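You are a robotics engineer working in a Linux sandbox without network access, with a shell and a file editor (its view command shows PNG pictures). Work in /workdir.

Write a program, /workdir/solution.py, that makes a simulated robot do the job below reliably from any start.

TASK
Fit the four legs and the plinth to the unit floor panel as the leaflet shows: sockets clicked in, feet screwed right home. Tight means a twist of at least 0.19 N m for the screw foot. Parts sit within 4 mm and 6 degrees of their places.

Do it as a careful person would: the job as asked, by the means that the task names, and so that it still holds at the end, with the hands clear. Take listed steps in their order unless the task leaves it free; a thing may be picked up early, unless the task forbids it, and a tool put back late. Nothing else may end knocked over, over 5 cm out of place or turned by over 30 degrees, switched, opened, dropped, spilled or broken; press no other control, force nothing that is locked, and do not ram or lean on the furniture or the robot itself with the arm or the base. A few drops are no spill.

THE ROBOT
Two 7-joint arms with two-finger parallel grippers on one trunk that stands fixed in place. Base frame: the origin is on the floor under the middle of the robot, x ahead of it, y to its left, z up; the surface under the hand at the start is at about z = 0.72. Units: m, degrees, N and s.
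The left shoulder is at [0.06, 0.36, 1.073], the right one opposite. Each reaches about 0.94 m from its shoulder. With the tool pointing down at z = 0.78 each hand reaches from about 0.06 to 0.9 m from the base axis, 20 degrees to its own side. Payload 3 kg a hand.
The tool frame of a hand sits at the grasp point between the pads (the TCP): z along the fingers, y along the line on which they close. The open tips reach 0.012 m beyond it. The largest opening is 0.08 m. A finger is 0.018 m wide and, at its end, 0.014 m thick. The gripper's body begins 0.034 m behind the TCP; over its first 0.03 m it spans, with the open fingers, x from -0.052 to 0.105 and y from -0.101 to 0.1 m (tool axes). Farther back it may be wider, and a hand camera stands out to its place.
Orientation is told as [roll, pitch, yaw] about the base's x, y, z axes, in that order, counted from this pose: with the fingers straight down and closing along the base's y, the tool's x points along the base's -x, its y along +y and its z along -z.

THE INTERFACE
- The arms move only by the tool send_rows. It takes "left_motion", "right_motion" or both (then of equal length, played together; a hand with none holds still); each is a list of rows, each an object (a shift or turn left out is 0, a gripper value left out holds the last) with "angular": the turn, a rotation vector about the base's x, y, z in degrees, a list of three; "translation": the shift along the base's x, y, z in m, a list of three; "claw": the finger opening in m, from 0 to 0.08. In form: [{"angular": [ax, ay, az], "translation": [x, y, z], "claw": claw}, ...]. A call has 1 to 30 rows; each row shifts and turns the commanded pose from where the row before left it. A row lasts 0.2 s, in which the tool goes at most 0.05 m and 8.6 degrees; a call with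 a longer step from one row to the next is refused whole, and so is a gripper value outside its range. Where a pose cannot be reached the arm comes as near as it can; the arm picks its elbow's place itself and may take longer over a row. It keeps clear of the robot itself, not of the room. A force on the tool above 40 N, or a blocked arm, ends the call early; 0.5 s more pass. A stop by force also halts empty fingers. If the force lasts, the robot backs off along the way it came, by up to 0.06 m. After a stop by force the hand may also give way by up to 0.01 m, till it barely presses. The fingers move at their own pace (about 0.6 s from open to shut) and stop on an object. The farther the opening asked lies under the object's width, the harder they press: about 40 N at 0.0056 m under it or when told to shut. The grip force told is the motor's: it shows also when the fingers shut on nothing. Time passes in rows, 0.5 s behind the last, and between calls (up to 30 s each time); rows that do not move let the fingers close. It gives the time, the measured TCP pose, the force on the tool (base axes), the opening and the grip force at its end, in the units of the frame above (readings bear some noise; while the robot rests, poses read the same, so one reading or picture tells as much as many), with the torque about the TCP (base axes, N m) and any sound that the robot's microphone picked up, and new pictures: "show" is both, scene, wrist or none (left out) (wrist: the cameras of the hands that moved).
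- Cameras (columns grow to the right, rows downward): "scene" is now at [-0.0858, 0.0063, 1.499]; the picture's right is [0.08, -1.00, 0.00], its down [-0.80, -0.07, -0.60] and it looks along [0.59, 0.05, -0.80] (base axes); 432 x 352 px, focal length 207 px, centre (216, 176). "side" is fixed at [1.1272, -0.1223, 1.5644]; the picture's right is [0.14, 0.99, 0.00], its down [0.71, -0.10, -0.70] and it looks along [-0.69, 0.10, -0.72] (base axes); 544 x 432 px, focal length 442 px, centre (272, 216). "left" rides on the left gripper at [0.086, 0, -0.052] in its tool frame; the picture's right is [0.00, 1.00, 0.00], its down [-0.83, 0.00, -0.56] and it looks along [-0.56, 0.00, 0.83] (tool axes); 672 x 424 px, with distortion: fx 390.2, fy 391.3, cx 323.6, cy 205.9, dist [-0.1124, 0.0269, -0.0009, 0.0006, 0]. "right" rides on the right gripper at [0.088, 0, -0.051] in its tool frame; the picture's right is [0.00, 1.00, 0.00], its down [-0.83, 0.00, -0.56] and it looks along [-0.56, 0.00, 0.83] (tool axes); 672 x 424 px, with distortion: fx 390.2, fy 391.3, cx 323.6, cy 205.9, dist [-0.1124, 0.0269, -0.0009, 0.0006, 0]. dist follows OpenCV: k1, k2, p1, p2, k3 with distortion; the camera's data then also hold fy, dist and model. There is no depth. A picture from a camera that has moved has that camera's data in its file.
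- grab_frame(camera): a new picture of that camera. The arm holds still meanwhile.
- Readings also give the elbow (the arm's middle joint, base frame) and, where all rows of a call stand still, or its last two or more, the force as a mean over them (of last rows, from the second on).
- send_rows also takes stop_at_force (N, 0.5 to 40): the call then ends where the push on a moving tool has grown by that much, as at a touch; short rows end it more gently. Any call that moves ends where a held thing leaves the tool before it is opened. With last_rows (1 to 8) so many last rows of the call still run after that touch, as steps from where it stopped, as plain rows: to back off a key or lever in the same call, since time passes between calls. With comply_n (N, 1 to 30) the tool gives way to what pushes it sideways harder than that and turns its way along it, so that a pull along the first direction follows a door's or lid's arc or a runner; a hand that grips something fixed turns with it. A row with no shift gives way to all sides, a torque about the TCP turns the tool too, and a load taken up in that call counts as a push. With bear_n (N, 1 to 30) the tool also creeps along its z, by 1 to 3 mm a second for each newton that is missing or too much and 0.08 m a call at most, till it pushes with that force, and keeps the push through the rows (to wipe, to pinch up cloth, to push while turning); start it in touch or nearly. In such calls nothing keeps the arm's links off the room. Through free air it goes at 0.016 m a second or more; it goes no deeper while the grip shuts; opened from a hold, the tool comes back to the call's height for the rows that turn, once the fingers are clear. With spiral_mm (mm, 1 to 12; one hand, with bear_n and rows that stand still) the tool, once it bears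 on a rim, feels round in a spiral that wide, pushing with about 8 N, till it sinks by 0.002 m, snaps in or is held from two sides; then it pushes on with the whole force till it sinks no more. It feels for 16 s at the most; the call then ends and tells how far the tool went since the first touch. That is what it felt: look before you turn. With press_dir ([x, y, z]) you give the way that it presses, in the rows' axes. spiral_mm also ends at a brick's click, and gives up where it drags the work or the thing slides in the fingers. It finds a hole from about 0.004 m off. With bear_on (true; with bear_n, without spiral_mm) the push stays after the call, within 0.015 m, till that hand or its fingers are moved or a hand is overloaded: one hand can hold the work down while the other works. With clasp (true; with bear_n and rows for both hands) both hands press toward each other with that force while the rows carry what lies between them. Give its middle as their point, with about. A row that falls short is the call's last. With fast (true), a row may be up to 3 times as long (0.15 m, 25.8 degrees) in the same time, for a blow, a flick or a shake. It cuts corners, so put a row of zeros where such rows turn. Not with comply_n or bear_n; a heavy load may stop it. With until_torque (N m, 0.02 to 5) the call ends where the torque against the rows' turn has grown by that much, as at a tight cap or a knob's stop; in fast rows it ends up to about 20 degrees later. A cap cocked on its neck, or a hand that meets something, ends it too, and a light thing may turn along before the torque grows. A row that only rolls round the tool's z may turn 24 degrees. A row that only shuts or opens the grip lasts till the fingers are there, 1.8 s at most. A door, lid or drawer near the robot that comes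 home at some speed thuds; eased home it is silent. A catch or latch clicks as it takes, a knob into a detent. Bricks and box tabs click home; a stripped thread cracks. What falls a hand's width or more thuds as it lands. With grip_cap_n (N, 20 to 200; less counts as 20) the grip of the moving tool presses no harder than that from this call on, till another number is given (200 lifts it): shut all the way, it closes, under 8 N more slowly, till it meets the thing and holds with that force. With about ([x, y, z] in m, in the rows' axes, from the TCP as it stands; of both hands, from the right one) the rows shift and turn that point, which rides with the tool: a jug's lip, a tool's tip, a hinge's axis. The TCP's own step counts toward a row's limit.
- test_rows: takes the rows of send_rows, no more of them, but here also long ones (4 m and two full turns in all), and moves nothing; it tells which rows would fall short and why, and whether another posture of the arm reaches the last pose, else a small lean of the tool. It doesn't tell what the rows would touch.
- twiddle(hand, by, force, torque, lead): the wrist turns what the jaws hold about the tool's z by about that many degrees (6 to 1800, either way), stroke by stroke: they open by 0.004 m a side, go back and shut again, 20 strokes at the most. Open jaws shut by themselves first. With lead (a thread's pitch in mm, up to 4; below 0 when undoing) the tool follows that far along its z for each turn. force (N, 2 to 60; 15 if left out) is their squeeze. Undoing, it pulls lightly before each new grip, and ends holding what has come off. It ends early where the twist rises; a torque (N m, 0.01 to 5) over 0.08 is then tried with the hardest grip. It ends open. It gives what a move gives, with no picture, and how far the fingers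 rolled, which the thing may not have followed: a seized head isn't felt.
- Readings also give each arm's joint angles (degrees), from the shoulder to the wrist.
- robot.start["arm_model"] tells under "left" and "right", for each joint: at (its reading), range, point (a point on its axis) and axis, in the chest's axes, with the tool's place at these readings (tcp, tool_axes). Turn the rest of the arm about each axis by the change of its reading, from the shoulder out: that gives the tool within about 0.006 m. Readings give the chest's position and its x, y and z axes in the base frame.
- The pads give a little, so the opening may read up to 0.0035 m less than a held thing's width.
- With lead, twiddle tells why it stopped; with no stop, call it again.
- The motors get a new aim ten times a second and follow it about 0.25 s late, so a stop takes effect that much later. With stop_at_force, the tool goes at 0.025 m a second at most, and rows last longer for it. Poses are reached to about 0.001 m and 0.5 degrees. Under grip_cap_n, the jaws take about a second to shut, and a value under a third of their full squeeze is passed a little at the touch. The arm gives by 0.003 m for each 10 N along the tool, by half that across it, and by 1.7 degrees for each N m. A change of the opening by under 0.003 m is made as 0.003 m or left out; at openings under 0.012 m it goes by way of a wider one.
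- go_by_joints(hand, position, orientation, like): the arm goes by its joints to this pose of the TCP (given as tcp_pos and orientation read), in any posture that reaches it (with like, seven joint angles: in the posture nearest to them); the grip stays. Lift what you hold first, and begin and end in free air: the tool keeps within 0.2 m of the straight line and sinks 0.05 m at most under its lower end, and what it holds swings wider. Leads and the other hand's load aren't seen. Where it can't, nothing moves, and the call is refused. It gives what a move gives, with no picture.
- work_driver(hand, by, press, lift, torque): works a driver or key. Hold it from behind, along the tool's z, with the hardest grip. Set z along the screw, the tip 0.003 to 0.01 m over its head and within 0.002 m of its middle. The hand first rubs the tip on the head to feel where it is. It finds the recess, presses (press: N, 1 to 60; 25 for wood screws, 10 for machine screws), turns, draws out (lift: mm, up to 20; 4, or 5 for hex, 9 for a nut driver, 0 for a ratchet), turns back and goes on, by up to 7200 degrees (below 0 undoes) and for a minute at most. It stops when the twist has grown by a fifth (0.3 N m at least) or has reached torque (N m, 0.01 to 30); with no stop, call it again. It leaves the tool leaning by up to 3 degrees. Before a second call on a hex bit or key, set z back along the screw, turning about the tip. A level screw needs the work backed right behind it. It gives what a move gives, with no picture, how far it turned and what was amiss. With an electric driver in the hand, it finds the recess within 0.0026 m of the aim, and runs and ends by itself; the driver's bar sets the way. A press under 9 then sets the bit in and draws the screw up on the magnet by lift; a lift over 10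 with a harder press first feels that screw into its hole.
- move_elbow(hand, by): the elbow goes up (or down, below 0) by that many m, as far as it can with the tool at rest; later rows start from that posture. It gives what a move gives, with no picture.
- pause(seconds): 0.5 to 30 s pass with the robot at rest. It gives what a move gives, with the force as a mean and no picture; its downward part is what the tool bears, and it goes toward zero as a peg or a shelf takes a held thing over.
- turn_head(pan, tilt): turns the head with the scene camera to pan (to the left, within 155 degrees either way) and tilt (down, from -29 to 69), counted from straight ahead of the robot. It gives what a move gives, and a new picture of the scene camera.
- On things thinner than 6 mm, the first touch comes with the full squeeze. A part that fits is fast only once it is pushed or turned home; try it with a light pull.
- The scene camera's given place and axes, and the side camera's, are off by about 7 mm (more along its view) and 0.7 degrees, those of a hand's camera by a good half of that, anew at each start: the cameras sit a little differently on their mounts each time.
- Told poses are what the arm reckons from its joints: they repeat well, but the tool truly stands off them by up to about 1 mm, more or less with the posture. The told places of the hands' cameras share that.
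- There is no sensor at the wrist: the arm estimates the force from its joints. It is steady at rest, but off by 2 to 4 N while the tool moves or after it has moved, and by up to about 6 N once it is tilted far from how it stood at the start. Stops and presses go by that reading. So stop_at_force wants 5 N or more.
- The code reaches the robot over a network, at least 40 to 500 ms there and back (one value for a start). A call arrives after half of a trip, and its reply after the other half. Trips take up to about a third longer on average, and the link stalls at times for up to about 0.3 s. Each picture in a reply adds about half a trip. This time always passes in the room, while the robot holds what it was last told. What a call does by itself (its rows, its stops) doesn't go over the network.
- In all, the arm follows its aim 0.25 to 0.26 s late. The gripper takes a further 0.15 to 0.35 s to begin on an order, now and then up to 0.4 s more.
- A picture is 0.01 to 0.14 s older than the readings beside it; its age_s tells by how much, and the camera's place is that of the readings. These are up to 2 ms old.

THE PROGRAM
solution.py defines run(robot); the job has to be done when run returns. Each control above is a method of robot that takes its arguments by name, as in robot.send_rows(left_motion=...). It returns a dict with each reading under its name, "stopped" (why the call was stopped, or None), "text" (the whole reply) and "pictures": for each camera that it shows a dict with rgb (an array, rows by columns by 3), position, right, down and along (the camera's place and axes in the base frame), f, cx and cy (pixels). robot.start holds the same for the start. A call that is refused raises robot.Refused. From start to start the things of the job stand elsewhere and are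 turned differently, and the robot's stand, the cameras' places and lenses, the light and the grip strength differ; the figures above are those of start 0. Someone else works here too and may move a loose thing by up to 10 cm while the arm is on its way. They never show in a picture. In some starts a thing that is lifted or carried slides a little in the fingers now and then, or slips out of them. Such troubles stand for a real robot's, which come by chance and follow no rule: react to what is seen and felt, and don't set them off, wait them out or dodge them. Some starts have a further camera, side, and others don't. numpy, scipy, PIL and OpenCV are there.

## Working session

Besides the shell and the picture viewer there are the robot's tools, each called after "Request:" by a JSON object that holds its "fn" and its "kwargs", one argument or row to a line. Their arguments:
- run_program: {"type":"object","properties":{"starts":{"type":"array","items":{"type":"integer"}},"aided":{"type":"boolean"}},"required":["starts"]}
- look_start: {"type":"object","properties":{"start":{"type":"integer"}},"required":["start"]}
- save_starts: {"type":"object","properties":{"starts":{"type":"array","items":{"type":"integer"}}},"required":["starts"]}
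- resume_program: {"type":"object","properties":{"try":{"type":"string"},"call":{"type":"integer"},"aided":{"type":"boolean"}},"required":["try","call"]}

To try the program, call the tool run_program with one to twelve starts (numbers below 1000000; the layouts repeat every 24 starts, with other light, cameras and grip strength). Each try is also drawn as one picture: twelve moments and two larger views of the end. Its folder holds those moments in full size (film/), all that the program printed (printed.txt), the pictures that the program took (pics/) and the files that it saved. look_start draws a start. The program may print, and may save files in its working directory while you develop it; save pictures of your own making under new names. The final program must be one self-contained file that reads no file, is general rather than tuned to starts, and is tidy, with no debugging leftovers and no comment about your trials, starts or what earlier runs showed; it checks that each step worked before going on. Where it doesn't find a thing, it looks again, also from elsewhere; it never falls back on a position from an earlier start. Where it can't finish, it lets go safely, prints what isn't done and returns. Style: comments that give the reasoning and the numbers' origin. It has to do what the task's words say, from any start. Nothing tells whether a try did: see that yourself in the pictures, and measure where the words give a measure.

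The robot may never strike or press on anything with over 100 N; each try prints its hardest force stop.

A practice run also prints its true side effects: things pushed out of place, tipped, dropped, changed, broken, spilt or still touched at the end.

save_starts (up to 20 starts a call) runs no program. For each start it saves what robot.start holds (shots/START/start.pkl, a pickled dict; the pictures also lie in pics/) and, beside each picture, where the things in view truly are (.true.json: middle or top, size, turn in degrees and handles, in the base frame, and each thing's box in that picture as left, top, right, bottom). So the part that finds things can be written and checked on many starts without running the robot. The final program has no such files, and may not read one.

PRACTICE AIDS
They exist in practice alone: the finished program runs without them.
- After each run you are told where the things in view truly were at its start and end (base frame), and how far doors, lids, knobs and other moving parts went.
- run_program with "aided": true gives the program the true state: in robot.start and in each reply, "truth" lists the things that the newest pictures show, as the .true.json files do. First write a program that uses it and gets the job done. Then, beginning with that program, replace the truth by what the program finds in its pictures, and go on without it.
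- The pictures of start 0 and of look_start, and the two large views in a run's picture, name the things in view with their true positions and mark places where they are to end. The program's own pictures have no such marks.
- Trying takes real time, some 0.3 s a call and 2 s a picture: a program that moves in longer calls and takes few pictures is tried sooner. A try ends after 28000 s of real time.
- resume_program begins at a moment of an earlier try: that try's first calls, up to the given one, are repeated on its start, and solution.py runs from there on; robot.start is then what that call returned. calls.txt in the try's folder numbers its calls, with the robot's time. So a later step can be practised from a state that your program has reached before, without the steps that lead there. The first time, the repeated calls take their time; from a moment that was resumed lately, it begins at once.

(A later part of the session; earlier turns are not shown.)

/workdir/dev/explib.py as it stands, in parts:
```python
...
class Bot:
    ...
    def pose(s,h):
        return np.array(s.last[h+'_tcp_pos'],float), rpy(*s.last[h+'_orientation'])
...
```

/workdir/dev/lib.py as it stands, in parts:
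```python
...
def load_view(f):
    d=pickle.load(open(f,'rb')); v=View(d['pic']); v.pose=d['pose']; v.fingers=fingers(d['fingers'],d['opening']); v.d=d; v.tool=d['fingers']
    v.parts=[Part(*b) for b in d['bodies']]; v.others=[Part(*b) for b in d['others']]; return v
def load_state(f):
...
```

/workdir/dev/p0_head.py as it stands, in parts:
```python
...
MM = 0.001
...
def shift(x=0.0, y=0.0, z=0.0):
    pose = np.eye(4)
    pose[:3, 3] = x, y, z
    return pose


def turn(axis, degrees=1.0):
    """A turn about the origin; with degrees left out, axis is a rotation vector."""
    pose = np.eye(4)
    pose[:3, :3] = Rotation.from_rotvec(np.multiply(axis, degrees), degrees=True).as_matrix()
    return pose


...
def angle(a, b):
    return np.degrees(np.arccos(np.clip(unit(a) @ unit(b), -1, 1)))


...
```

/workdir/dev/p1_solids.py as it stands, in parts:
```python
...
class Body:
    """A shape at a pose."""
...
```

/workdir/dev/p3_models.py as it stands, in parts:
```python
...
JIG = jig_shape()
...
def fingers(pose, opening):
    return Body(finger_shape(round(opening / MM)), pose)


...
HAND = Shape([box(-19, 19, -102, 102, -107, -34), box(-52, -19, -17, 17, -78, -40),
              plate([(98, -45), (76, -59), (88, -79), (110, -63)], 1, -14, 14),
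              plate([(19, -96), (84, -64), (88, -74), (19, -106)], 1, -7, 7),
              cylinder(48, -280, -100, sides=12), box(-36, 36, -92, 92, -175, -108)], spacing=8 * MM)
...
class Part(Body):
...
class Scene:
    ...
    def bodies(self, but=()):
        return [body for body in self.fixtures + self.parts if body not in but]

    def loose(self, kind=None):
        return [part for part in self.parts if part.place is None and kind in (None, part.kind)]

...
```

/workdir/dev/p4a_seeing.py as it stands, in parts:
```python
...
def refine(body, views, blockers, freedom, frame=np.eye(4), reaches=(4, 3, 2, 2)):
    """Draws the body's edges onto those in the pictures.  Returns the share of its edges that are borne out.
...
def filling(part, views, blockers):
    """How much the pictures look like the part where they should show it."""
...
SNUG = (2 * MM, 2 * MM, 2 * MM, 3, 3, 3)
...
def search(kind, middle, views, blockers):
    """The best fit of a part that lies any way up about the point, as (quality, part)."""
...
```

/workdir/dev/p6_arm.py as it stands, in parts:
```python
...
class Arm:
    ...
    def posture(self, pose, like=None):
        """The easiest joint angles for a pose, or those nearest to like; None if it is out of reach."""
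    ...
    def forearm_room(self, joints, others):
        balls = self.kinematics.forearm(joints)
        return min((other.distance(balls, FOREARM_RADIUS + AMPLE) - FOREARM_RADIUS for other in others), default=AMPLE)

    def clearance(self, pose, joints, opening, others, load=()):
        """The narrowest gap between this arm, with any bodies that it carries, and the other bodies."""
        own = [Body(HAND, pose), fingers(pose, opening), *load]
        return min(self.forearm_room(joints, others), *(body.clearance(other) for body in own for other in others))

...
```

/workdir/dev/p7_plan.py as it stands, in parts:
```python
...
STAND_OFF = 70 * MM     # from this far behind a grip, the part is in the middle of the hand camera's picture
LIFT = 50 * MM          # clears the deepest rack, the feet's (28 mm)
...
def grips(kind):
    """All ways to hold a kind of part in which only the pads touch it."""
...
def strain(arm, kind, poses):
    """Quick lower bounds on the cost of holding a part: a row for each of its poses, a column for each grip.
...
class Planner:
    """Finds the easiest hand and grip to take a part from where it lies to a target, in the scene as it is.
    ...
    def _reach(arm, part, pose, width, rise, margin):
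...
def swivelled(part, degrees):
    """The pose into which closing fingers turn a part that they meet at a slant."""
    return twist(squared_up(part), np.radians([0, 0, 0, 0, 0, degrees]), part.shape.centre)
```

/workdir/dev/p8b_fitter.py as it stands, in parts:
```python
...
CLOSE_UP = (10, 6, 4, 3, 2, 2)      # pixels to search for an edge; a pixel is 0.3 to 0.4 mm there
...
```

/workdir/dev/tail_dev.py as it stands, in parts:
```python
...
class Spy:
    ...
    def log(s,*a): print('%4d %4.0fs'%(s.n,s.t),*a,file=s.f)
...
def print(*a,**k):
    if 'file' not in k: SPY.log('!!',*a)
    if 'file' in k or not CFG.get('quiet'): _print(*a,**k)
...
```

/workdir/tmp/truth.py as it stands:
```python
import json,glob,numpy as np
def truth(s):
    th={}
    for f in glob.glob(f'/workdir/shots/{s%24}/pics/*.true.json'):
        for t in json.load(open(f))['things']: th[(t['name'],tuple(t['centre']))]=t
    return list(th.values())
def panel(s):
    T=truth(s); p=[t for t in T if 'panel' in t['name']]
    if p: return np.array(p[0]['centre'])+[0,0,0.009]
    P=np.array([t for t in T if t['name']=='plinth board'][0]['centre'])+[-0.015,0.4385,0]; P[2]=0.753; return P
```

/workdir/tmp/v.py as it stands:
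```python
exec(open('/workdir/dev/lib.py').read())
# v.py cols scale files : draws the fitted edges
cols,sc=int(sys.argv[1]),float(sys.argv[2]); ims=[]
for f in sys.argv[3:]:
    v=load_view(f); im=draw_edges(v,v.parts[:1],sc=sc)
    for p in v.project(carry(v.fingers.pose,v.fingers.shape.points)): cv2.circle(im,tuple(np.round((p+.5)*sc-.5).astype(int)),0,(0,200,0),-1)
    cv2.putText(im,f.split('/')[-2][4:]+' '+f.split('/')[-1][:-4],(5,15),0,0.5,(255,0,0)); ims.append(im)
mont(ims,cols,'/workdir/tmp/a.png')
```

View /workdir/tmp/a.png

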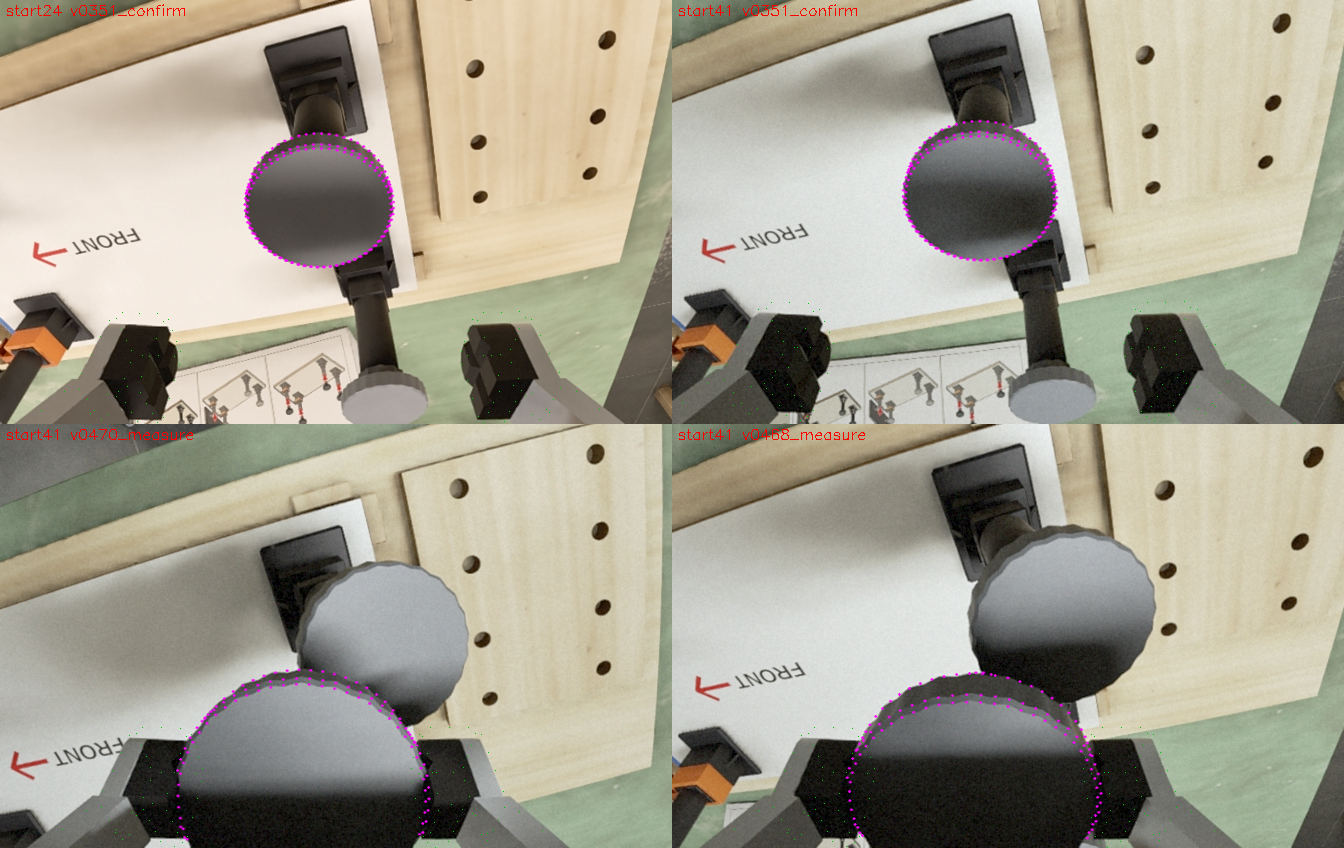

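```bash
cd /workdir; awk '/FIT foot 1/,/does not go/' runs/019_start46/log.txt | cut -c1-130 | grep -v -e 'homed' -e measure | head -32; echo; awk '/does not go/,/FIT plinth/' runs/019_start46/log.txt | cut -c1-130 | grep -v -e 'stroke' -e 'open torque'| head -24;  awk '/FIT plinth/,0' runs/019_start46/log.txt | cut -c1-150
```

```text
 576 1123s == FIT foot 1 real 1507
 576 1123s   plan right direct from [ 206.2 -353.3  -14.9] tilt 64 tool 4/60 c4.2 w55
 579 1127s    come_to foot q0.56 moved [-0.2 -0.4  0.5] [0.1 0.7 0.5] 
 584 1139s    taken w54.7
 588 1146s    sight [0. 0. 0.] hold [-40.5  -0.1  23.2]
 592 1153s    lowered False [ 1.   0.8 21.7] [ 0.1  0.2 -0. ]
 593 1154s    let_in foot False 1 [-0.7 -0.4 32.1] [ 0.1  0.3 -0. ]
 595 1155s    sight [0. 0. 0.] hold [-40.7   0.2  22.5]
 599 1161s    lowered False [ 0.4  0.7 21.6] [-0.  -0.1  0.1]
 600 1162s    let_in foot False 1 [ 0.2  0.5 32.4] [-0.  -0.1 -0.4]
 602 1164s    sight [0. 0. 0.] hold [-40.8   0.2  21.9]
 606 1170s    lowered False [ 1.1  0.1 22. ] [-0.1  0.2 -0.4]
 611 1176s    lowered False [-0.1 -0.3 22.2] [ 0.2 -0.4 -0.1]
 616 1182s    lowered False [ 0.5  0.5 21.8] [-0.1 -0.  -0.3]
 621 1189s    lowered False [ 1.2  0.7 22.1] [-0.1 -0.   0.2]
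 626 1195s    lowered False [ 1.3  0.4 21.9] [-0.  -0.1 -0.4]
 631 1202s    lowered False [ 0.5  0.2 21.9] [-0.  -0.1 -0.4]
 636 1208s    lowered False [ 0.8 -0.2 22.1] [ 0.4  0.  -0.3]
 637 1209s    let_in foot False 7 [ 1.  -0.9 32.9] [ 0.5  0.  -0.2]
 639 1210s    sight [0. 0. 0.] hold [-40.8   0.6  21.1]
 643 1217s    lowered False [ 0.4  0.6 22.5] [0.3 0.1 0. ]
 648 1223s    lowered False [ 1.   1.2 22.6] [ 0.3 -0.   0. ]
 653 1229s    lowered False [ 0.6  0.2 22.5] [ 0.3  0.  -0.1]
 658 1236s    lowered False [ 0.7  0.2 22.1] [ 0.4 -0.   0. ]
 663 1242s    lowered False [ 0.5 -0.1 20.5] [-0.1 -0.  -0.5]
 668 1248s    lowered False [ 0.2  0.4 21.4] [-0.1 -0.1  0.6]
 673 1254s    lowered False [-0.3  0.5 21.5] [ 0.4 -0.1 -0. ]
 678 1260s    lowered False [-0.1  0.4 22. ] [-0.1 -0.4  0. ]
 683 1267s    lowered False [-0.2  0.1 22.1] [0.1 0.  0. ]
 688 1273s    lowered False [-0.2  0.5 22.4] [-0.4 -0.3  0. ]
 689 1274s    let_in foot False 10 [ 1.5 -1.3 33.1] [-0.4 -0.3  0. ]
 690 1276s !! Trying again: the foot does not go in.

 690 1276s !! Trying again: the foot does not go in.
 696 1283s    measure foot True q0.53 moved [-1.2  0.2 -0.3] [ 0.  -0.6  1.8] 
 698 1288s    lowered False [0.2 0.3 7.7] [ 0.2 -0.   0.1]
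 713 1314s    look_round missing {}
 713 1314s   plan left direct from [ 7.5 16.8 18.6] tilt 65 tool 35/30 c2.5 w55
 716 1321s    come_to foot q0.50 moved [-0.4 -0.4  0.2] [ 0.2 -0.2  0.2] 
 719 1327s    homed True [ 0.7 -0.7  0.3] [ 0.3  0.4 -0.1]
 721 1332s    taken w54.1
 725 1337s    measure foot True q0.68 moved [-0.4 -0.   1.5] [ 0.  -3.   0.1] 
 725 1337s    sight [-2.   0.4  0.3] hold [21.7  0.  42.6]
 728 1342s    homed True [0.1 0.  0.3] [-0.   0.3  0.3]
 729 1347s    lowered True [ 0.6 -0.7  2.4] [ 0.1 -0.3 -0.3]
 729 1347s    let_in foot True 1 [ 0.8 -0.6  9.4] [ 0.1 -0.3 -0.3]
 732 1352s    confirm foot q0.57 moved [0.6 0.3 1.1] [ 0.2 -0.9  0.2] 
 736 1362s    come_to foot q0.60 moved [-0.4 -0.1 -0.7] [-0.1  0.   0.1] 
 739 1367s    homed True [-0.9  0.6 -0.3] [-0.3  0.5 -0.2]
 781 1439s    wind_up 18 0.88
 785 1445s    confirm foot q0.61 moved [-0.   0.3  0.6] [ 0.2 -0.9  0.1] 
 785 1445s == FIT plinth 0 real 1899
 785 1445s == FIT plinth 0 real 1899
 785 1445s   plan right direct from [  15.2 -438.    51. ] tilt 0 tool 0/0 c0.0 w16
 788 1452s    come_to plinth q0.64 moved [ 0.2  0.2 -1.3] [ 0.1 -0.6 -0.2] 
 791 1458s    homed True [-0.5 -0.2  0.7] [ 0.1 -0.  -0.3]
 793 1462s    taken w16.0
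 795 1464s    measure plinth True q0.81 moved [ 0.  -0.  -4.8] [-0.4 -0.2  0.1] 
 795 1464s    sight [-0.3  0.  -0. ] hold [  0.3   0.5 110.1]
 798 1469s    homed True [-0.4 -0.   0.1] [-0.  -0.1 -0.1]
 799 1474s    lowered False [-0.   0.1  5.5] [-0.  -0.2 -0.1]
 800 1492s     . spiral ['first touch: [-0.0006, -0.0016, -0.0003]']  
 801 1493s    let_in plinth False 1 [-1.1 -1.6  3.3] [-0.2  0.1  0.3]
 803 1495s    measure plinth True q0.78 moved [ 0.   0.  -0.6] [ 0.1 -0.5  0.1] 
 803 1495s    sight [-0.1  0.  -0. ] hold [ -0.3   0.3 109.5]
 806 1499s    homed True [ 0.5 -0.5  0.2] [-0.1  0.1 -0.1]
 807 1504s    lowered False [ 0.7 -0.3  5.9] [-0.2 -0.2 -0.1]
 808 1521s     . spiral ['first touch: [-0.0008, -0.0004, -0.0003]']  
 809 1522s    let_in plinth False 1 [-0.6  0.2  4.9] [ 0.   0.  -0.2]
 811 1525s    measure plinth True q0.80 moved [ 0. -0. -0.] [-0.1 -0.  -0.1] 
 811 1525s    sight [-0.2 -0.  -0.1] hold [ -0.3   0.4 109.4]
 814 1529s    homed True [-0.1  0.3  0.4] [ 0.1 -0.1 -0. ]
 815 1534s    lowered False [ 0.1 -0.3  5.7] [-0.5  0.  -0. ]
 816 1551s     . spiral ['e first touch: [0.0035, 0.0005, -0.0005]']  
 820 1556s    homed True [ 0.1 -0.2 -0.4] [-0.2  0.1  0.1]
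 821 1558s    lowered False [ 0.2 -0.3  5.2] [ 0.3 -0.1  0.1]
 822 1575s     . spiral ['first touch: [-0.0017, -0.0024, -0.0002]']  
 826 1580s    homed True [0.3 0.3 0.5] [ 0.1  0.3 -0.1]
 827 1582s    lowered False [ 0.1 -0.   4.9] [ 0.2 -0.2 -0.2]
 827 1582s    let_in plinth True 7 [1.1 1.4 2.9] [ 0.2 -0.2 -0.2]
 830 1587s    confirm plinth q0.57 moved [ 0.7  0.5 -0.3] [-0.4  2.6  0.3] 
 831 1590s !! All parts are fitted.
```

```bash
cd /workdir; awk '/FIT tube 1/,/FIT clip 0/' runs/019_start42/log.txt | cut -c1-150; awk '/FIT plinth/,0' runs/019_start44/log.txt | cut -c1-150
```

```text
 200  372s == FIT tube 1 real 542
 200  372s   plan right direct from [ 135.3 -284.9   38.1] tilt 0 tool 0/0 c0.1 w27
 203  376s    come_to tube q0.67 moved [ 0.3 -0.4  0.4] [ 0.  -0.2 -0.4] 
 206  381s    homed True [ 0.6 -0.1  0.2] [ 0.2 -0.2 -0.2]
 208  385s    taken w27.0
 210  387s    measure tube True q0.53 moved [ 0.3 -0.3 -1.7] [ 0.8 -4.3  0.5] 
 210  387s    sight [ 1.1 -1.   0.3] hold [-3.4 -1.  86.3]
 212  389s    measure tube True q0.53 moved [-1.1 -0.3 -0.4] [-0.3 -1.  -0.2] 
 212  389s    sight [ 1.3 -1.   0.3] hold [-5.5 -1.1 85.7]
 215  393s    homed True [-0.5 -0.7 -0.4] [0.2 0.1 0.3]
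 216  394s    lowered False [-0.1 -0.8 28.5] [0.2 0.3 0.3]
 217  408s     . spiral [' the first touch: [0.003, 0.001, -0.014]'] it sank and bears again, or is held from two sides; the comm 
 218  408s    let_in tube False 1 [ 5.9  0.3 16.4] [-0.3 -1.9 -0.3]
 220  411s    measure tube True q0.56 moved [ 0.   0.1 -0.4] [ 0.4 -0.3  0. ] 
 220  411s    sight [ 0.8 -0.7  0.3] hold [-5.7 -1.4 85.3]
 223  415s    homed True [0.5 0.4 0. ] [ 0.1 -0.2 -0.2]
 224  416s    lowered False [ 0.8  0.5 28.5] [-0.3 -0.1 -0.2]
 225  434s     . spiral ['the first touch: [0.004, 0.0033, 0.0006]']  
 226  434s    let_in tube False 1 [ 4.8  5.4 28. ] [-0.2 -0.2  0.2]
 228  436s    measure tube True q0.56 moved [ 1.7 -0.4 -0.7] [ 0.7  2.4 -0.5] 
 228  436s    sight [ 0.5 -0.5  0.2] hold [-1.7 -2.5 84.8]
 231  440s    homed True [-0.4  0.  -0.3] [-0.1 -0.2  0. ]
 232  441s    lowered False [-0.1 -0.3 28.3] [-0.1 -0.2  0. ]
 233  457s     . spiral ['he first touch: [0.0031, -0.006, -0.012]'] it sank and bears again, or is held from two sides; the comm 
 236  460s    homed False [ 0.5  0.1 10.5] [ 0.  -0.1  0. ]
 237  462s    lowered False [ 0.7  0.1 29.6] [ 0.  -0.1  0. ]
 238  471s     . spiral [' first touch: [0.0022, -0.0019, -0.0131]'] it sank and bears again, or is held from two sides; the comm 
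 241  475s    homed False [ 0.8 -0.6  8.7] [-0.4 -0.   0.1]
 242  476s    lowered False [ 0.4 -0.7 27.6] [-0.3  0.1 -0. ]
 243  481s     . spiral ['he first touch: [0.001, 0.0008, -0.0143]'] it sank and bears again, or is held from two sides; the comm 
 246  484s    homed False [ 0.4 -0.2 11.7] [-0.4  0.1 -0. ]
 247  485s    lowered False [ 0.7 -0.5 27.9] [-0.1  0.2 -0.1]
 248  489s     . spiral ['e first touch: [-0.0001, -0.0021, -0.02]'] it sank and bears again, or is held from two sides; the comm 
 252  493s    homed True [ 0.  -0.5  0.5] [-0.2 -0.  -0. ]
 253  495s    lowered False [-0.7 -0.6  4.4] [ 0.   0.2 -0.1]
 253  495s    let_in tube True 7 [-2.  -0.5  2.4] [ 0.   0.2 -0.1]
 256  500s    confirm tube q0.64 moved [-1.   0.4  0.1] [ 0.1 -0.3  0.1] 
 256  500s == FIT clip 0 real 817
 564 1130s == FIT plinth 0 real 1566
 564 1130s   plan right direct from [  14.9 -438.4   50.9] tilt 0 tool 0/0 c0.0 w16
 568 1140s    come_to plinth q0.86 moved [ 0.2 -0.3 -0.4] [ 0.   0.3 -0. ] 
 571 1146s    homed True [ 0.  -0.7  0.1] [-0.2  0.4 -0.5]
 573 1150s     . send_rows the held thing left the tool; the commanded pose is now the measured one 
 573 1150s !! Trying again: the plinth slipped in the right hand.
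 584 1170s    look_round missing {}
 584 1170s   plan right direct from [  16.1 -438.5   50.5] tilt 0 tool 0/0 c0.0 w16
 587 1177s    come_to plinth q0.75 moved [-0.5  0.  -1.7] [ 0.1 -2.1 -0.2] 
 590 1182s    homed True [ 0.3 -0.3  0.7] [0.1 0.1 0.1]
 592 1187s    taken w15.9
 594 1189s    measure plinth True q0.95 moved [-0.   0.  -1.6] [ 0.3  0.2 -0. ] 
 594 1189s    sight [-0.2 -0.  -0.1] hold [ -0.1  -0.4 112.3]
 597 1194s    homed True [0.2 0.2 0.1] [ 0.3 -0.2 -0.2]
 598 1199s    lowered True [-0.2 -0.2  1.5] [-0.2 -0.1  0.2]
 598 1199s    let_in plinth True 1 [-0.1 -0.6 -0.5] [-0.2 -0.1  0.2]
 601 1204s    confirm plinth q0.72 moved [0.1 0.3 0. ] [-0.1  0.   0.3] 
 602 1208s !! All parts are fitted.
```

```bash
cd /workdir; python3 tmp/v.py 2 1 runs/019_start42/v0210_measure.pkl runs/019_start42/v0228_measure.pkl runs/019_start46/v0588_measure.pkl runs/019_start46/v0795_measure.pkl
```

```text
(no output)
```

View /workdir/tmp/a.png

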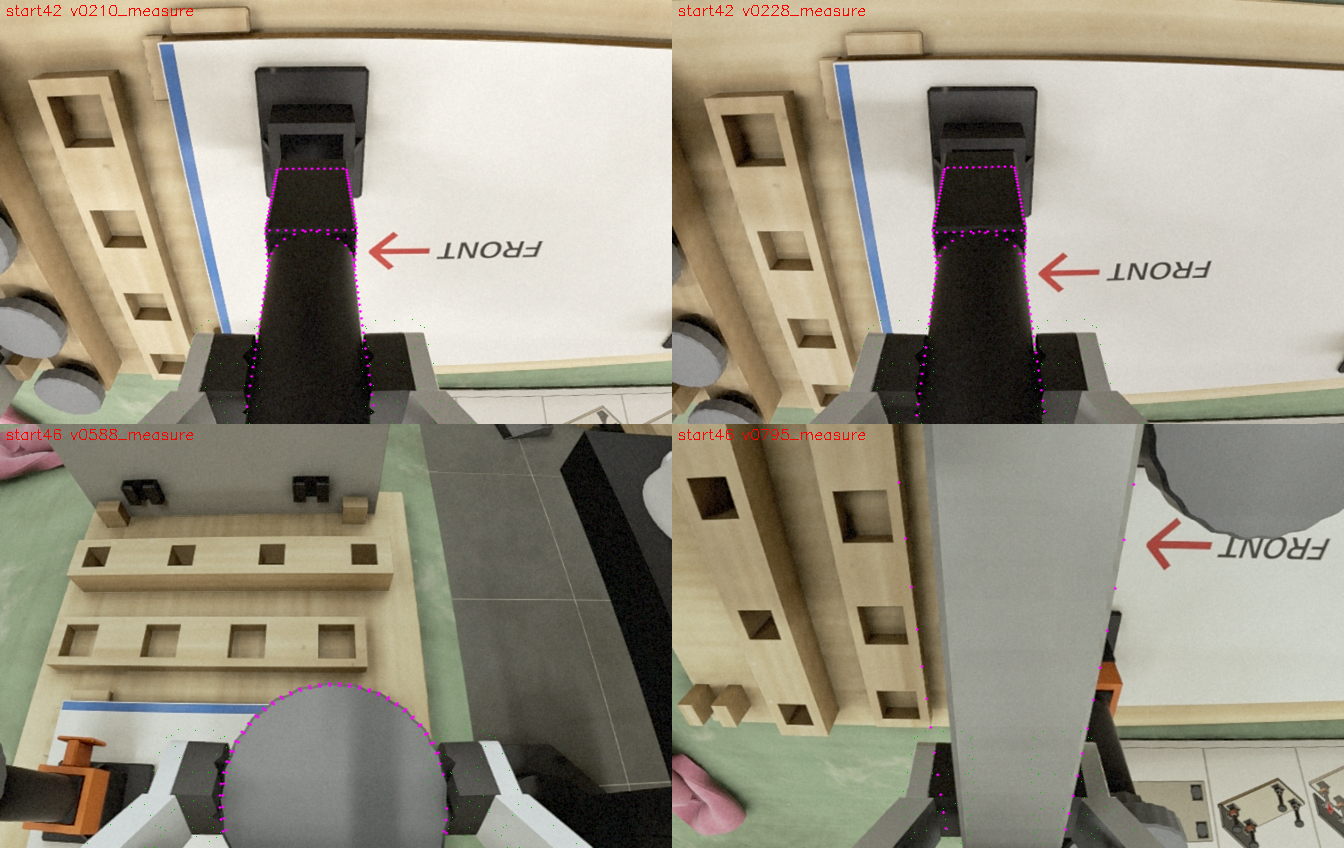

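```bash
cd /workdir; cat > tmp/st.py <<'E'
import re,glob,sys,collections
R=collections.defaultdict(list)
for f in sorted(sum((glob.glob(a+'/log.txt') for a in sys.argv[1:]),[])):
    cur=None
    for l in open(f):
        m=re.search(r'== FIT (\w+)',l)
        if m: kind=m[1]; cur=None
        m=re.search(r'plan (\w+) (direct|VIA).*tool (\d+)/(\d+)',l)
        if m:
            cur=None
            if m[2]=='direct': cur=dict(t=int(m[4]),n=0,sp=0,blind=0,f=f); R[kind,int(m[4])//15*15].append(cur)
        if cur:
            if ' lowered' in l: cur['n']+=1
            if '. spiral' in l: cur['sp']+=1
            if 'sight [0. 0. 0.]' in l: cur['blind']=1
            if '!!' in l or 'confirm' in l: cur=None
for k in sorted(R):
    v=R[k]; print(k,len(v),'first-go',sum(c['n']==1 and not c['sp'] for c in v),'spiral',sum(c['n']==1 and c['sp']>0 for c in v),'more',[c['n'] for c in v if c['n']>1],'blind',[c['n'] for c in v if c['blind']])
E
python3 tmp/st.py 'runs/018*' 'runs/019*'
```

```text
('clip', 30) 45 first-go 31 spiral 0 more [2, 2, 2, 2, 2, 3, 3, 3, 3, 2] blind []
('clip', 45) 8 first-go 4 spiral 0 more [3] blind []
('foot', 0) 74 first-go 59 spiral 0 more [19, 19, 19, 19, 19, 19, 19, 19, 19, 19, 19, 19, 19, 19, 19] blind [19]
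('foot', 15) 24 first-go 23 spiral 0 more [] blind []
('foot', 30) 5 first-go 4 spiral 0 more [19] blind []
('foot', 45) 5 first-go 4 spiral 0 more [] blind [1, 1]
('foot', 60) 1 first-go 0 spiral 0 more [19] blind [19]
('plinth', 0) 22 first-go 18 spiral 1 more [5] blind []
('socket', 0) 71 first-go 38 spiral 31 more [] blind []
('socket', 15) 26 first-go 17 spiral 8 more [] blind []
('socket', 30) 2 first-go 1 spiral 1 more [] blind []
('tube', 0) 74 first-go 41 spiral 30 more [7] blind []
('tube', 15) 16 first-go 11 spiral 4 more [3] blind []
('tube', 45) 2 first-go 1 spiral 1 more [] blind [1]
('tube', 60) 5 first-go 5 spiral 0 more [] blind [1, 1, 1]
```

```bash
cd /workdir; cat > tmp/t14.py <<'E'
exec(open('/workdir/dev/lib.py').read())
import collections
R=collections.defaultdict(list); r=np.random.default_rng(0)
for f in sorted(glob.glob('runs/01[89]*/v*_co*.pkl')):
    v=load_view(f); p=v.parts[1]; bl=[o for o in v.others if np.linalg.norm(o.centre-v.parts[0].centre)>1e-3 or o.kind!=p.kind]
    bl=[o for o in bl if not(o.kind==p.kind and np.linalg.norm(o.centre-p.centre)<.02)]+[Body(JIG,v.d['bench'])]
    q=Part(p.kind,p.pose); s=refine(q,[v],bl,SNUG,reaches=CLOSE_UP); fl=np.nan_to_num(filling(q,[v],bl))
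    R[p.kind,'pos'].append((s,fl,f))
    a=r.uniform(0,7); d=r.uniform(.015,.06); q=Part(p.kind,shift(d*np.cos(a),d*np.sin(a))@p.pose)
    s=refine(q,[v],bl,SNUG,reaches=CLOSE_UP); R[p.kind,'neg'].append((s,np.nan_to_num(filling(q,[v],bl)),f))
    if p.kind=='tube' and 'confirm' in f:
        q=Part('foot',p.pose@shift(z=.093)); s=refine(q,[v],bl+[p],SNUG,reaches=CLOSE_UP); R['foot','absent'].append((s,np.nan_to_num(filling(q,[v],bl)),f))
for k in sorted(R):
    a=np.array([x[:2] for x in R[k]]); print(k,len(a),'share',np.percentile(a[:,0],[0,2,10,50,90,98,100]),'fill',np.percentile(a[:,1],[0,2,10,50,90]),'q',np.percentile(a[:,0]*a[:,1],[0,2,10,98,100]))
    if k[1]=='pos': print('    ',[(round(s,2),round(float(fl),2),f[5:-4]) for s,fl,f in sorted(R[k],key=lambda x:x[0]*x[1])[:4]])
E
python3 tmp/t14.py
```

```text
('clip', 'neg') 106 share [0.01 0.03 0.04 0.12 0.28 0.32 0.38] fill [0.   0.   0.   0.06 0.24] q [0.   0.   0.   0.07 0.15]
('clip', 'pos') 106 share [0.11 0.7  0.75 0.82 0.87 0.9  0.91] fill [0.28 0.59 0.74 0.93 1.  ] q [0.03 0.41 0.57 0.87 0.9 ]
     [(0.11, 0.28, '018_start13/v0316_come_to'), (0.18, 0.6, '019_start47/v0244_come_to'), (0.8, 0.51, '019_start43/v0240_come_to'), (0.74, 0.6, '019_start24/v0249_confirm')]
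('foot', 'absent') 95 share [0.05 0.07 0.09 0.14 0.2  0.24 0.27] fill [0.01 0.02 0.04 0.13 0.35] q [0.   0.   0.01 0.1  0.11]
('foot', 'neg') 372 share [0.   0.03 0.04 0.09 0.14 0.21 0.28] fill [0.   0.   0.05 0.37 0.77] q [0.   0.   0.   0.11 0.21]
('foot', 'pos') 372 share [0.06 0.46 0.55 0.66 0.74 0.8  0.82] fill [0.37 0.73 0.96 1.   1.  ] q [0.02 0.42 0.53 0.8  0.82]
     [(0.06, 0.37, '019_start24/v1097_confirm'), (0.64, 0.41, '019_start41/v0351_confirm'), (0.58, 0.54, '018_start1/v0404_come_to'), (0.59, 0.54, '018_start1/v0419_come_to')]
('plinth', 'neg') 43 share [0.02 0.04 0.07 0.21 0.41 0.58 0.59] fill [0.   0.   0.01 0.23 0.99] q [0.   0.   0.   0.54 0.59]
('plinth', 'pos') 43 share [0.42 0.5  0.55 0.68 0.76 0.83 0.87] fill [0.99 0.99 1.   1.   1.  ] q [0.42 0.5  0.55 0.83 0.86]
     [(0.42, 1.0, '018_start11/v0571_confirm'), (0.51, 1.0, '019_start43/v0511_confirm'), (0.51, 1.0, '019_start40/v0563_come_to'), (0.53, 1.0, '018_start3/v0573_confirm')]
('socket', 'neg') 201 share [0.04 0.05 0.07 0.13 0.21 0.27 0.31] fill [0.02 0.08 0.15 0.46 0.78] q [0.   0.   0.01 0.22 0.27]
('socket', 'pos') 201 share [0.4  0.44 0.57 0.7  0.76 0.78 0.8 ] fill [0.83 0.87 0.93 0.97 1.  ] q [0.4  0.44 0.54 0.75 0.78]
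     [(0.4, 1.0, '018_start8/v0108_come_to'), (0.4, 1.0, '018_start11/v0088_come_to'), (0.47, 0.91, '019_start24/v0132_confirm'), (0.44, 1.0, '019_start45/v0110_come_to')]
('tube', 'neg') 199 share [0.02 0.04 0.07 0.14 0.28 0.39 0.45] fill [0.   0.   0.02 0.32 0.84] q [0.   0.   0.   0.31 0.45]
('tube', 'pos') 199 share [0.01 0.56 0.59 0.65 0.74 0.87 0.92] fill [0.   0.78 0.96 0.99 1.  ] q [0.   0.51 0.58 0.76 0.84]
     [(0.01, 0.0, '018_start9/v0202_come_to'), (0.56, 0.82, '018_start11/v0207_come_to'), (0.89, 0.56, '018_start8/v0229_come_to'), (0.51, 1.0, '018_start11/v0183_confirm')]
```

```bash
cd /workdir; cat > tmp/sl.py <<'E'
import re,glob,sys,numpy as np
n=0
for f in sorted(sum((glob.glob(a+'/log.txt') for a in sys.argv[1:]),[])):
    first=False; bad=False
    for l in open(f):
        if 'taken' in l: first=True; n+=1
        if 'does not seem' in l: break
        m=re.search(r'measure (\w+) (\w+) q(\S+) moved \[(.*?)\] \[(.*?)\](.*)',l)
        if m and first:
            first=False; a=np.array(m[4].split(),float); b=np.array(m[5].split(),float)
            if np.linalg.norm(a)>3 or np.linalg.norm(b)>4: print(f[5:-8],l.split()[0],m[1],m[3],a,b,m[6])
        if 'left the tool' in l: print(f[5:-8],'LEFT',l[:12])
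print(n)
E
python3 tmp/sl.py 'runs/018*' 'runs/019*'
```

```text
018_start1 208 tube 0.51 [ 5.5  0.3 17. ] [-1.2  1.6 -1.7]  err[0.1 0.2 6.1] tilt 2/0
018_start1 294 clip 0.86 [-2.3  0.2  3.5] [-0.1 -3.8 -0. ]  err[-0.4 -0.9  0.5] tilt 4/4
018_start1 LEFT  389  767s  
018_start1 LEFT  626 1176s  
018_start12 LEFT  133  241s  
018_start12 192 tube 0.68 [-2.4  0.1  5.6] [ 0.2  0.2 -2.1]  err[ 0.1 -0.3  3. ] tilt 0/0
018_start12 211 tube 0.65 [-0.8 -0.9 -0.3] [ 0.4 -0.2 -4.2]  err[0.5 1.1 0.5] tilt 1/0
018_start13 LEFT  234  418s  
018_start13 585 plinth 0.89 [-6.   0.   0.2] [0.1 0.4 0.1]  err[ 7.   0.6 -2.8] tilt 0/0
018_start2 LEFT   95  198s  
018_start4 658 plinth 0.65 [ 0.1 -0.  -3.9] [-0.1 -1.4  0.5]  err[ 0.4 -0.2 -0. ] tilt 1/0
018_start5 LEFT  302  630s  
019_start25 155 tube 0.66 [-0.2  1.1  8.6] [-0.2  0.3 -1.4]  
019_start25 668 plinth 0.59 [-9.5 -0.1 11.7] [-1.2 -7.8  1.4]  
019_start33 238 tube 0.70 [-3.5  0.1  3.2] [-0.2 -0.1  0.3]  
019_start40 75 socket 0.61 [-0.4  0.4  4.4] [ 0.1 -0.8 -0.1]  
019_start41 207 tube 0.64 [-0.9  0.3 -0. ] [-0.2  0.2 -4. ]  
019_start42 210 tube 0.53 [ 0.3 -0.3 -1.7] [ 0.8 -4.3  0.5]  
019_start44 77 socket 0.69 [1.1 0.2 5.1] [0.4 0.6 0.1]  
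019_start44 378 foot 0.55 [ 1.3 -0.6 -0.2] [-0.   4.6  0.2]  
019_start44 LEFT  573 1150s  
019_start45 268 clip 0.74 [-2.8 -0.3  1.9] [ 0.3 -4.3  0. ]  
019_start46 LEFT  138  270s  
019_start46 300 clip 0.79 [-2.6 -0.2  2.2] [-0.2 -4.1  0.3]  
019_start46 795 plinth 0.81 [ 0.  -0.  -4.8] [-0.4 -0.2  0.1]  
376
```

```bash
cd /workdir; for x in 018_start1 018_start12 018_start13 018_start2 018_start5 019_start44 019_start46; do echo == $x; grep -B2 -A1 'left the tool' runs/$x/log.txt | cut -c1-110; done; grep -h 'slipped' runs/01[89]*/log.txt | wc -l;  awk '/FIT plinth/,0' runs/019_start25/log.txt | cut -c1-120; sed -n '570,575p' runs/019_start44/calls.txt | cut -c1-300; ls runs/018_start1/film
```

```text
== 018_start1
 386  759s    homed True [-0.9  1.3 -1. ] [-0. -0. -0.]
 388  763s    taken w54.3
 389  767s     . go_by_joints the held thing left the tool; the commanded pose is now the measured one ['heard
 389  767s !! Trying again: the foot slipped in the left hand.
--
 623 1170s    homed True [-0.1 -0.4 -1. ] [-0.2  0.   0.1]
 625 1175s    taken w15.9
 626 1176s     . go_by_joints the held thing left the tool; the commanded pose is now the measured one 
 626 1176s !! Trying again: the plinth slipped in the right hand.
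== 018_start12
 128  231s    come_to socket q0.68 moved [-0.9  0.9  1.5] [ 0.6 -0.1  0. ] err[-1.2  0.2  1.4] tilt 0/0
 131  236s    homed True [-0.   0.2 -0. ] [-0.1  0.2 -0.2]
 133  241s     . send_rows the held thing left the tool; the commanded pose is now the measured one 
 133  241s !! Trying again: the socket slipped in the left hand.
== 018_start13
 229  409s    come_to tube q0.74 moved [-1.9  1.3  0.5] [1.1 0.1 0.1] err[ 0.  -0.4  0.4] tilt 0/0
 232  414s    homed True [-0.5 -0.2 -0.3] [0.2 0.1 0.3]
 234  418s     . send_rows the held thing left the tool; the commanded pose is now the measured one 
 234  418s !! Trying again: the tube slipped in the right hand.
== 018_start2
  92  192s    homed True [ 0.1  0.3 -0.4] [-0.3  0.1  0.3]
  94  197s    taken w39.4
  95  198s     . go_by_joints the held thing left the tool; the commanded pose is now the measured one 
  95  198s !! Trying again: the socket slipped in the left hand.
== 018_start5
 300  627s    taken w56.2
 300  627s !! Trying again: the left hand finds no free way.
 302  630s     . send_rows the held thing left the tool; the commanded pose is now the measured one 
 302  630s !! Trying again: the clip slipped in the left hand.
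== 019_start44
 568 1140s    come_to plinth q0.86 moved [ 0.2 -0.3 -0.4] [ 0.   0.3 -0. ] 
 571 1146s    homed True [ 0.  -0.7  0.1] [-0.2  0.4 -0.5]
 573 1150s     . send_rows the held thing left the tool; the commanded pose is now the measured one 
 573 1150s !! Trying again: the plinth slipped in the right hand.
== 019_start46
 135  263s    homed True [ 0.3 -0.6 -0.4] [ 0.4 -0.1  0.3]
 137  268s    taken w39.2
 138  270s     . go_by_joints the held thing left the tool; the commanded pose is now the measured one 
 138  270s !! Trying again: the socket slipped in the left hand.
8
 658 1193s == FIT plinth 0 real 1733
 658 1193s   plan right direct from [  14.8 -438.4   51.3] tilt 0 tool 0/0 c0.0 w16
 661 1200s    come_to plinth q0.64 moved [-0.1 -0.3 -2. ] [ 0.2 -1.  -0.2] 
 664 1206s    homed True [-0.5 -0.8 -0.4] [ 0.1 -0.4  0.1]
 666 1211s    taken w15.9
 668 1213s    measure plinth True q0.59 moved [-9.5 -0.1 11.7] [-1.2 -7.8  1.4] 
 668 1213s    sight [-0.2 -0.  -0.1] hold [-19.2   1.2 124.9]
 670 1216s    measure plinth True q0.79 moved [11.9  0.1  7.6] [ 1.3  8.4 -1.5] 
 670 1216s    sight [ 0.1  0.1 -0.1] hold [  2.6  -0.1 133. ]
 673 1220s    homed True [-0.5 -0.1  0.5] [ 0.  -0.3 -0.2]
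 674 1225s    lowered True [-0.3 -0.9 -0.9] [-0.1  0.1  0.2]
 674 1225s    let_in plinth True 1 [-0.5 -1.1 -2.9] [-0.1  0.1  0.2]
 677 1230s    confirm plinth q0.58 moved [ 0.9 -1.6  0.3] [-0.5 -0.3  0.4] 
 678 1233s !! All parts are fitted.
570 1145.0 s send_rows
571 1146.2 s send_rows
572 1147.5 s send_rows
573 1150.1 s send_rows
574 1151.1 s send_rows
575 1158.1 s go_by_joints
00_0s.png
01_46s.png
02_153s.png
03_242s.png
04_380s.png
05_753s.png
06_937s.png
07_1287s.png
08_1584s.png
09_1957s.png
10_2671s.png
11_2904s.png
```

```bash
cd /workdir; cat > tmp/t13.py <<'E'
__name__='x'
exec(open('/workdir/dev/mc.py').read())
job=load_state('/workdir/runs/018_start9/state_tube1.pkl'); sc=job.scene; t=sc.loose('tube')[0]
print(t.centre,t.pose[:3,2])
for yaw in (0,-12,168):
  job=load_state('/workdir/runs/018_start9/state_tube1.pkl'); sc=job.scene; t=sc.loose('tube')[0]
  t.pose=turn(Z,yaw)@t.pose; t.pose=shift(*((.937,-.102,.734)-t.centre))@t.pose
  arm=sc.arms[1]; out=[]
  for sl in (0,-25,-12,12,25):
    src=swivelled(t,sl)
    s=strain(arm,'tube',[src])[0]
    for g in np.flatnonzero(np.isfinite(s)):
        G=grips('tube')[g]; pose=src@G.pose; q=arm.posture(pose)
        if q is None: continue
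        others=sc.bodies([t])
        hand=min((b.clearance(o),getattr(o,'kind','jig')) for b in (Body(HAND,pose),fingers(pose,G.width+.01)) for o in others)
        fr=arm.forearm_room(q,others)
        ends=[arm.posture(e,q) for e in (pose@shift(z=-STAND_OFF),shift(z=LIFT)@pose)]
        out.append((min(hand[0],fr),sl,g,'tilt %.0f'%angle(pose[:3,2],-Z),'hand %.1f %s'%(hand[0]*1000,hand[1]),'fore %.1f'%(fr*1000),[None if e is None else round(np.abs(e-q).max()) for e in ends],Planner._reach(arm,t,pose,G.width,LIFT,-MM) is not None,'tcp z %.1f'%((pose[2,3]-.72)*1000)))
  print(yaw)
  for o in sorted(out,key=lambda o:-o[0])[:5]: print('  ',*o[1:])
E
python3 tmp/t13.py; grep -A8 'FIT tube 1' runs/018_start9/log.txt | cut -c1-150
```

```text
[ 0.88 -0.06  0.74] [ 0.81  0.59 -0.01]
0
   -25 3226 tilt 30 hand 4.4 jig fore 13.2 [34, 14] False tcp z 21.2
   -12 3226 tilt 30 hand 4.4 jig fore 10.2 [37, 16] False tcp z 21.2
   -25 3229 tilt 37 hand 3.7 jig fore 6.9 [31, 10] False tcp z 20.7
   -12 3229 tilt 37 hand 3.7 jig fore 0.6 [30, 10] False tcp z 20.7
   -25 3228 tilt 37 hand 0.5 jig fore 2.4 [33, 12] False tcp z 17.5
-12
   0 3226 tilt 30 hand 4.4 jig fore 10.2 [37, 16] False tcp z 21.2
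   -12 3226 tilt 30 hand 4.4 jig fore 13.2 [34, 14] False tcp z 21.2
   -12 3229 tilt 37 hand 3.7 jig fore 5.5 [31, 11] False tcp z 20.7
   0 3229 tilt 37 hand 3.7 jig fore 0.6 [30, 10] False tcp z 20.7
   0 3228 tilt 37 hand 0.5 jig fore 2.0 [32, 12] False tcp z 17.5
168
   -12 1151 tilt 30 hand 3.7 jig fore 13.1 [36, 15] False tcp z 20.6
   -12 1154 tilt 38 hand 3.0 jig fore 4.0 [33, 12] False tcp z 20.0
   0 1151 tilt 30 hand 3.7 jig fore -0.1 [39, 18] False tcp z 20.6
   -12 1153 tilt 38 hand -0.1 jig fore -0.1 [35, 12] False tcp z 16.9
   0 1237 tilt 33 hand -2.5 jig fore 18.0 [31, 11] False tcp z 20.4
 198  362s == FIT tube 1 real 583
 198  362s   plan right VIA from [ 251.  -247.3  -19. ] tilt 90 tool 15/15 c13.1 w28
 202  376s    come_to tube q0.00 moved [-0.2  0.3 -0. ] [0.  0.  0.2] err[-54.   37.9   1.2] tilt 90/90
 202  376s !! Trying again: the tube is not where it was.
 212  393s    look_round missing {}
 212  393s   plan none
 228  427s    survey missing {}
 228  427s   plan none
 244  461s    survey missing {}
```

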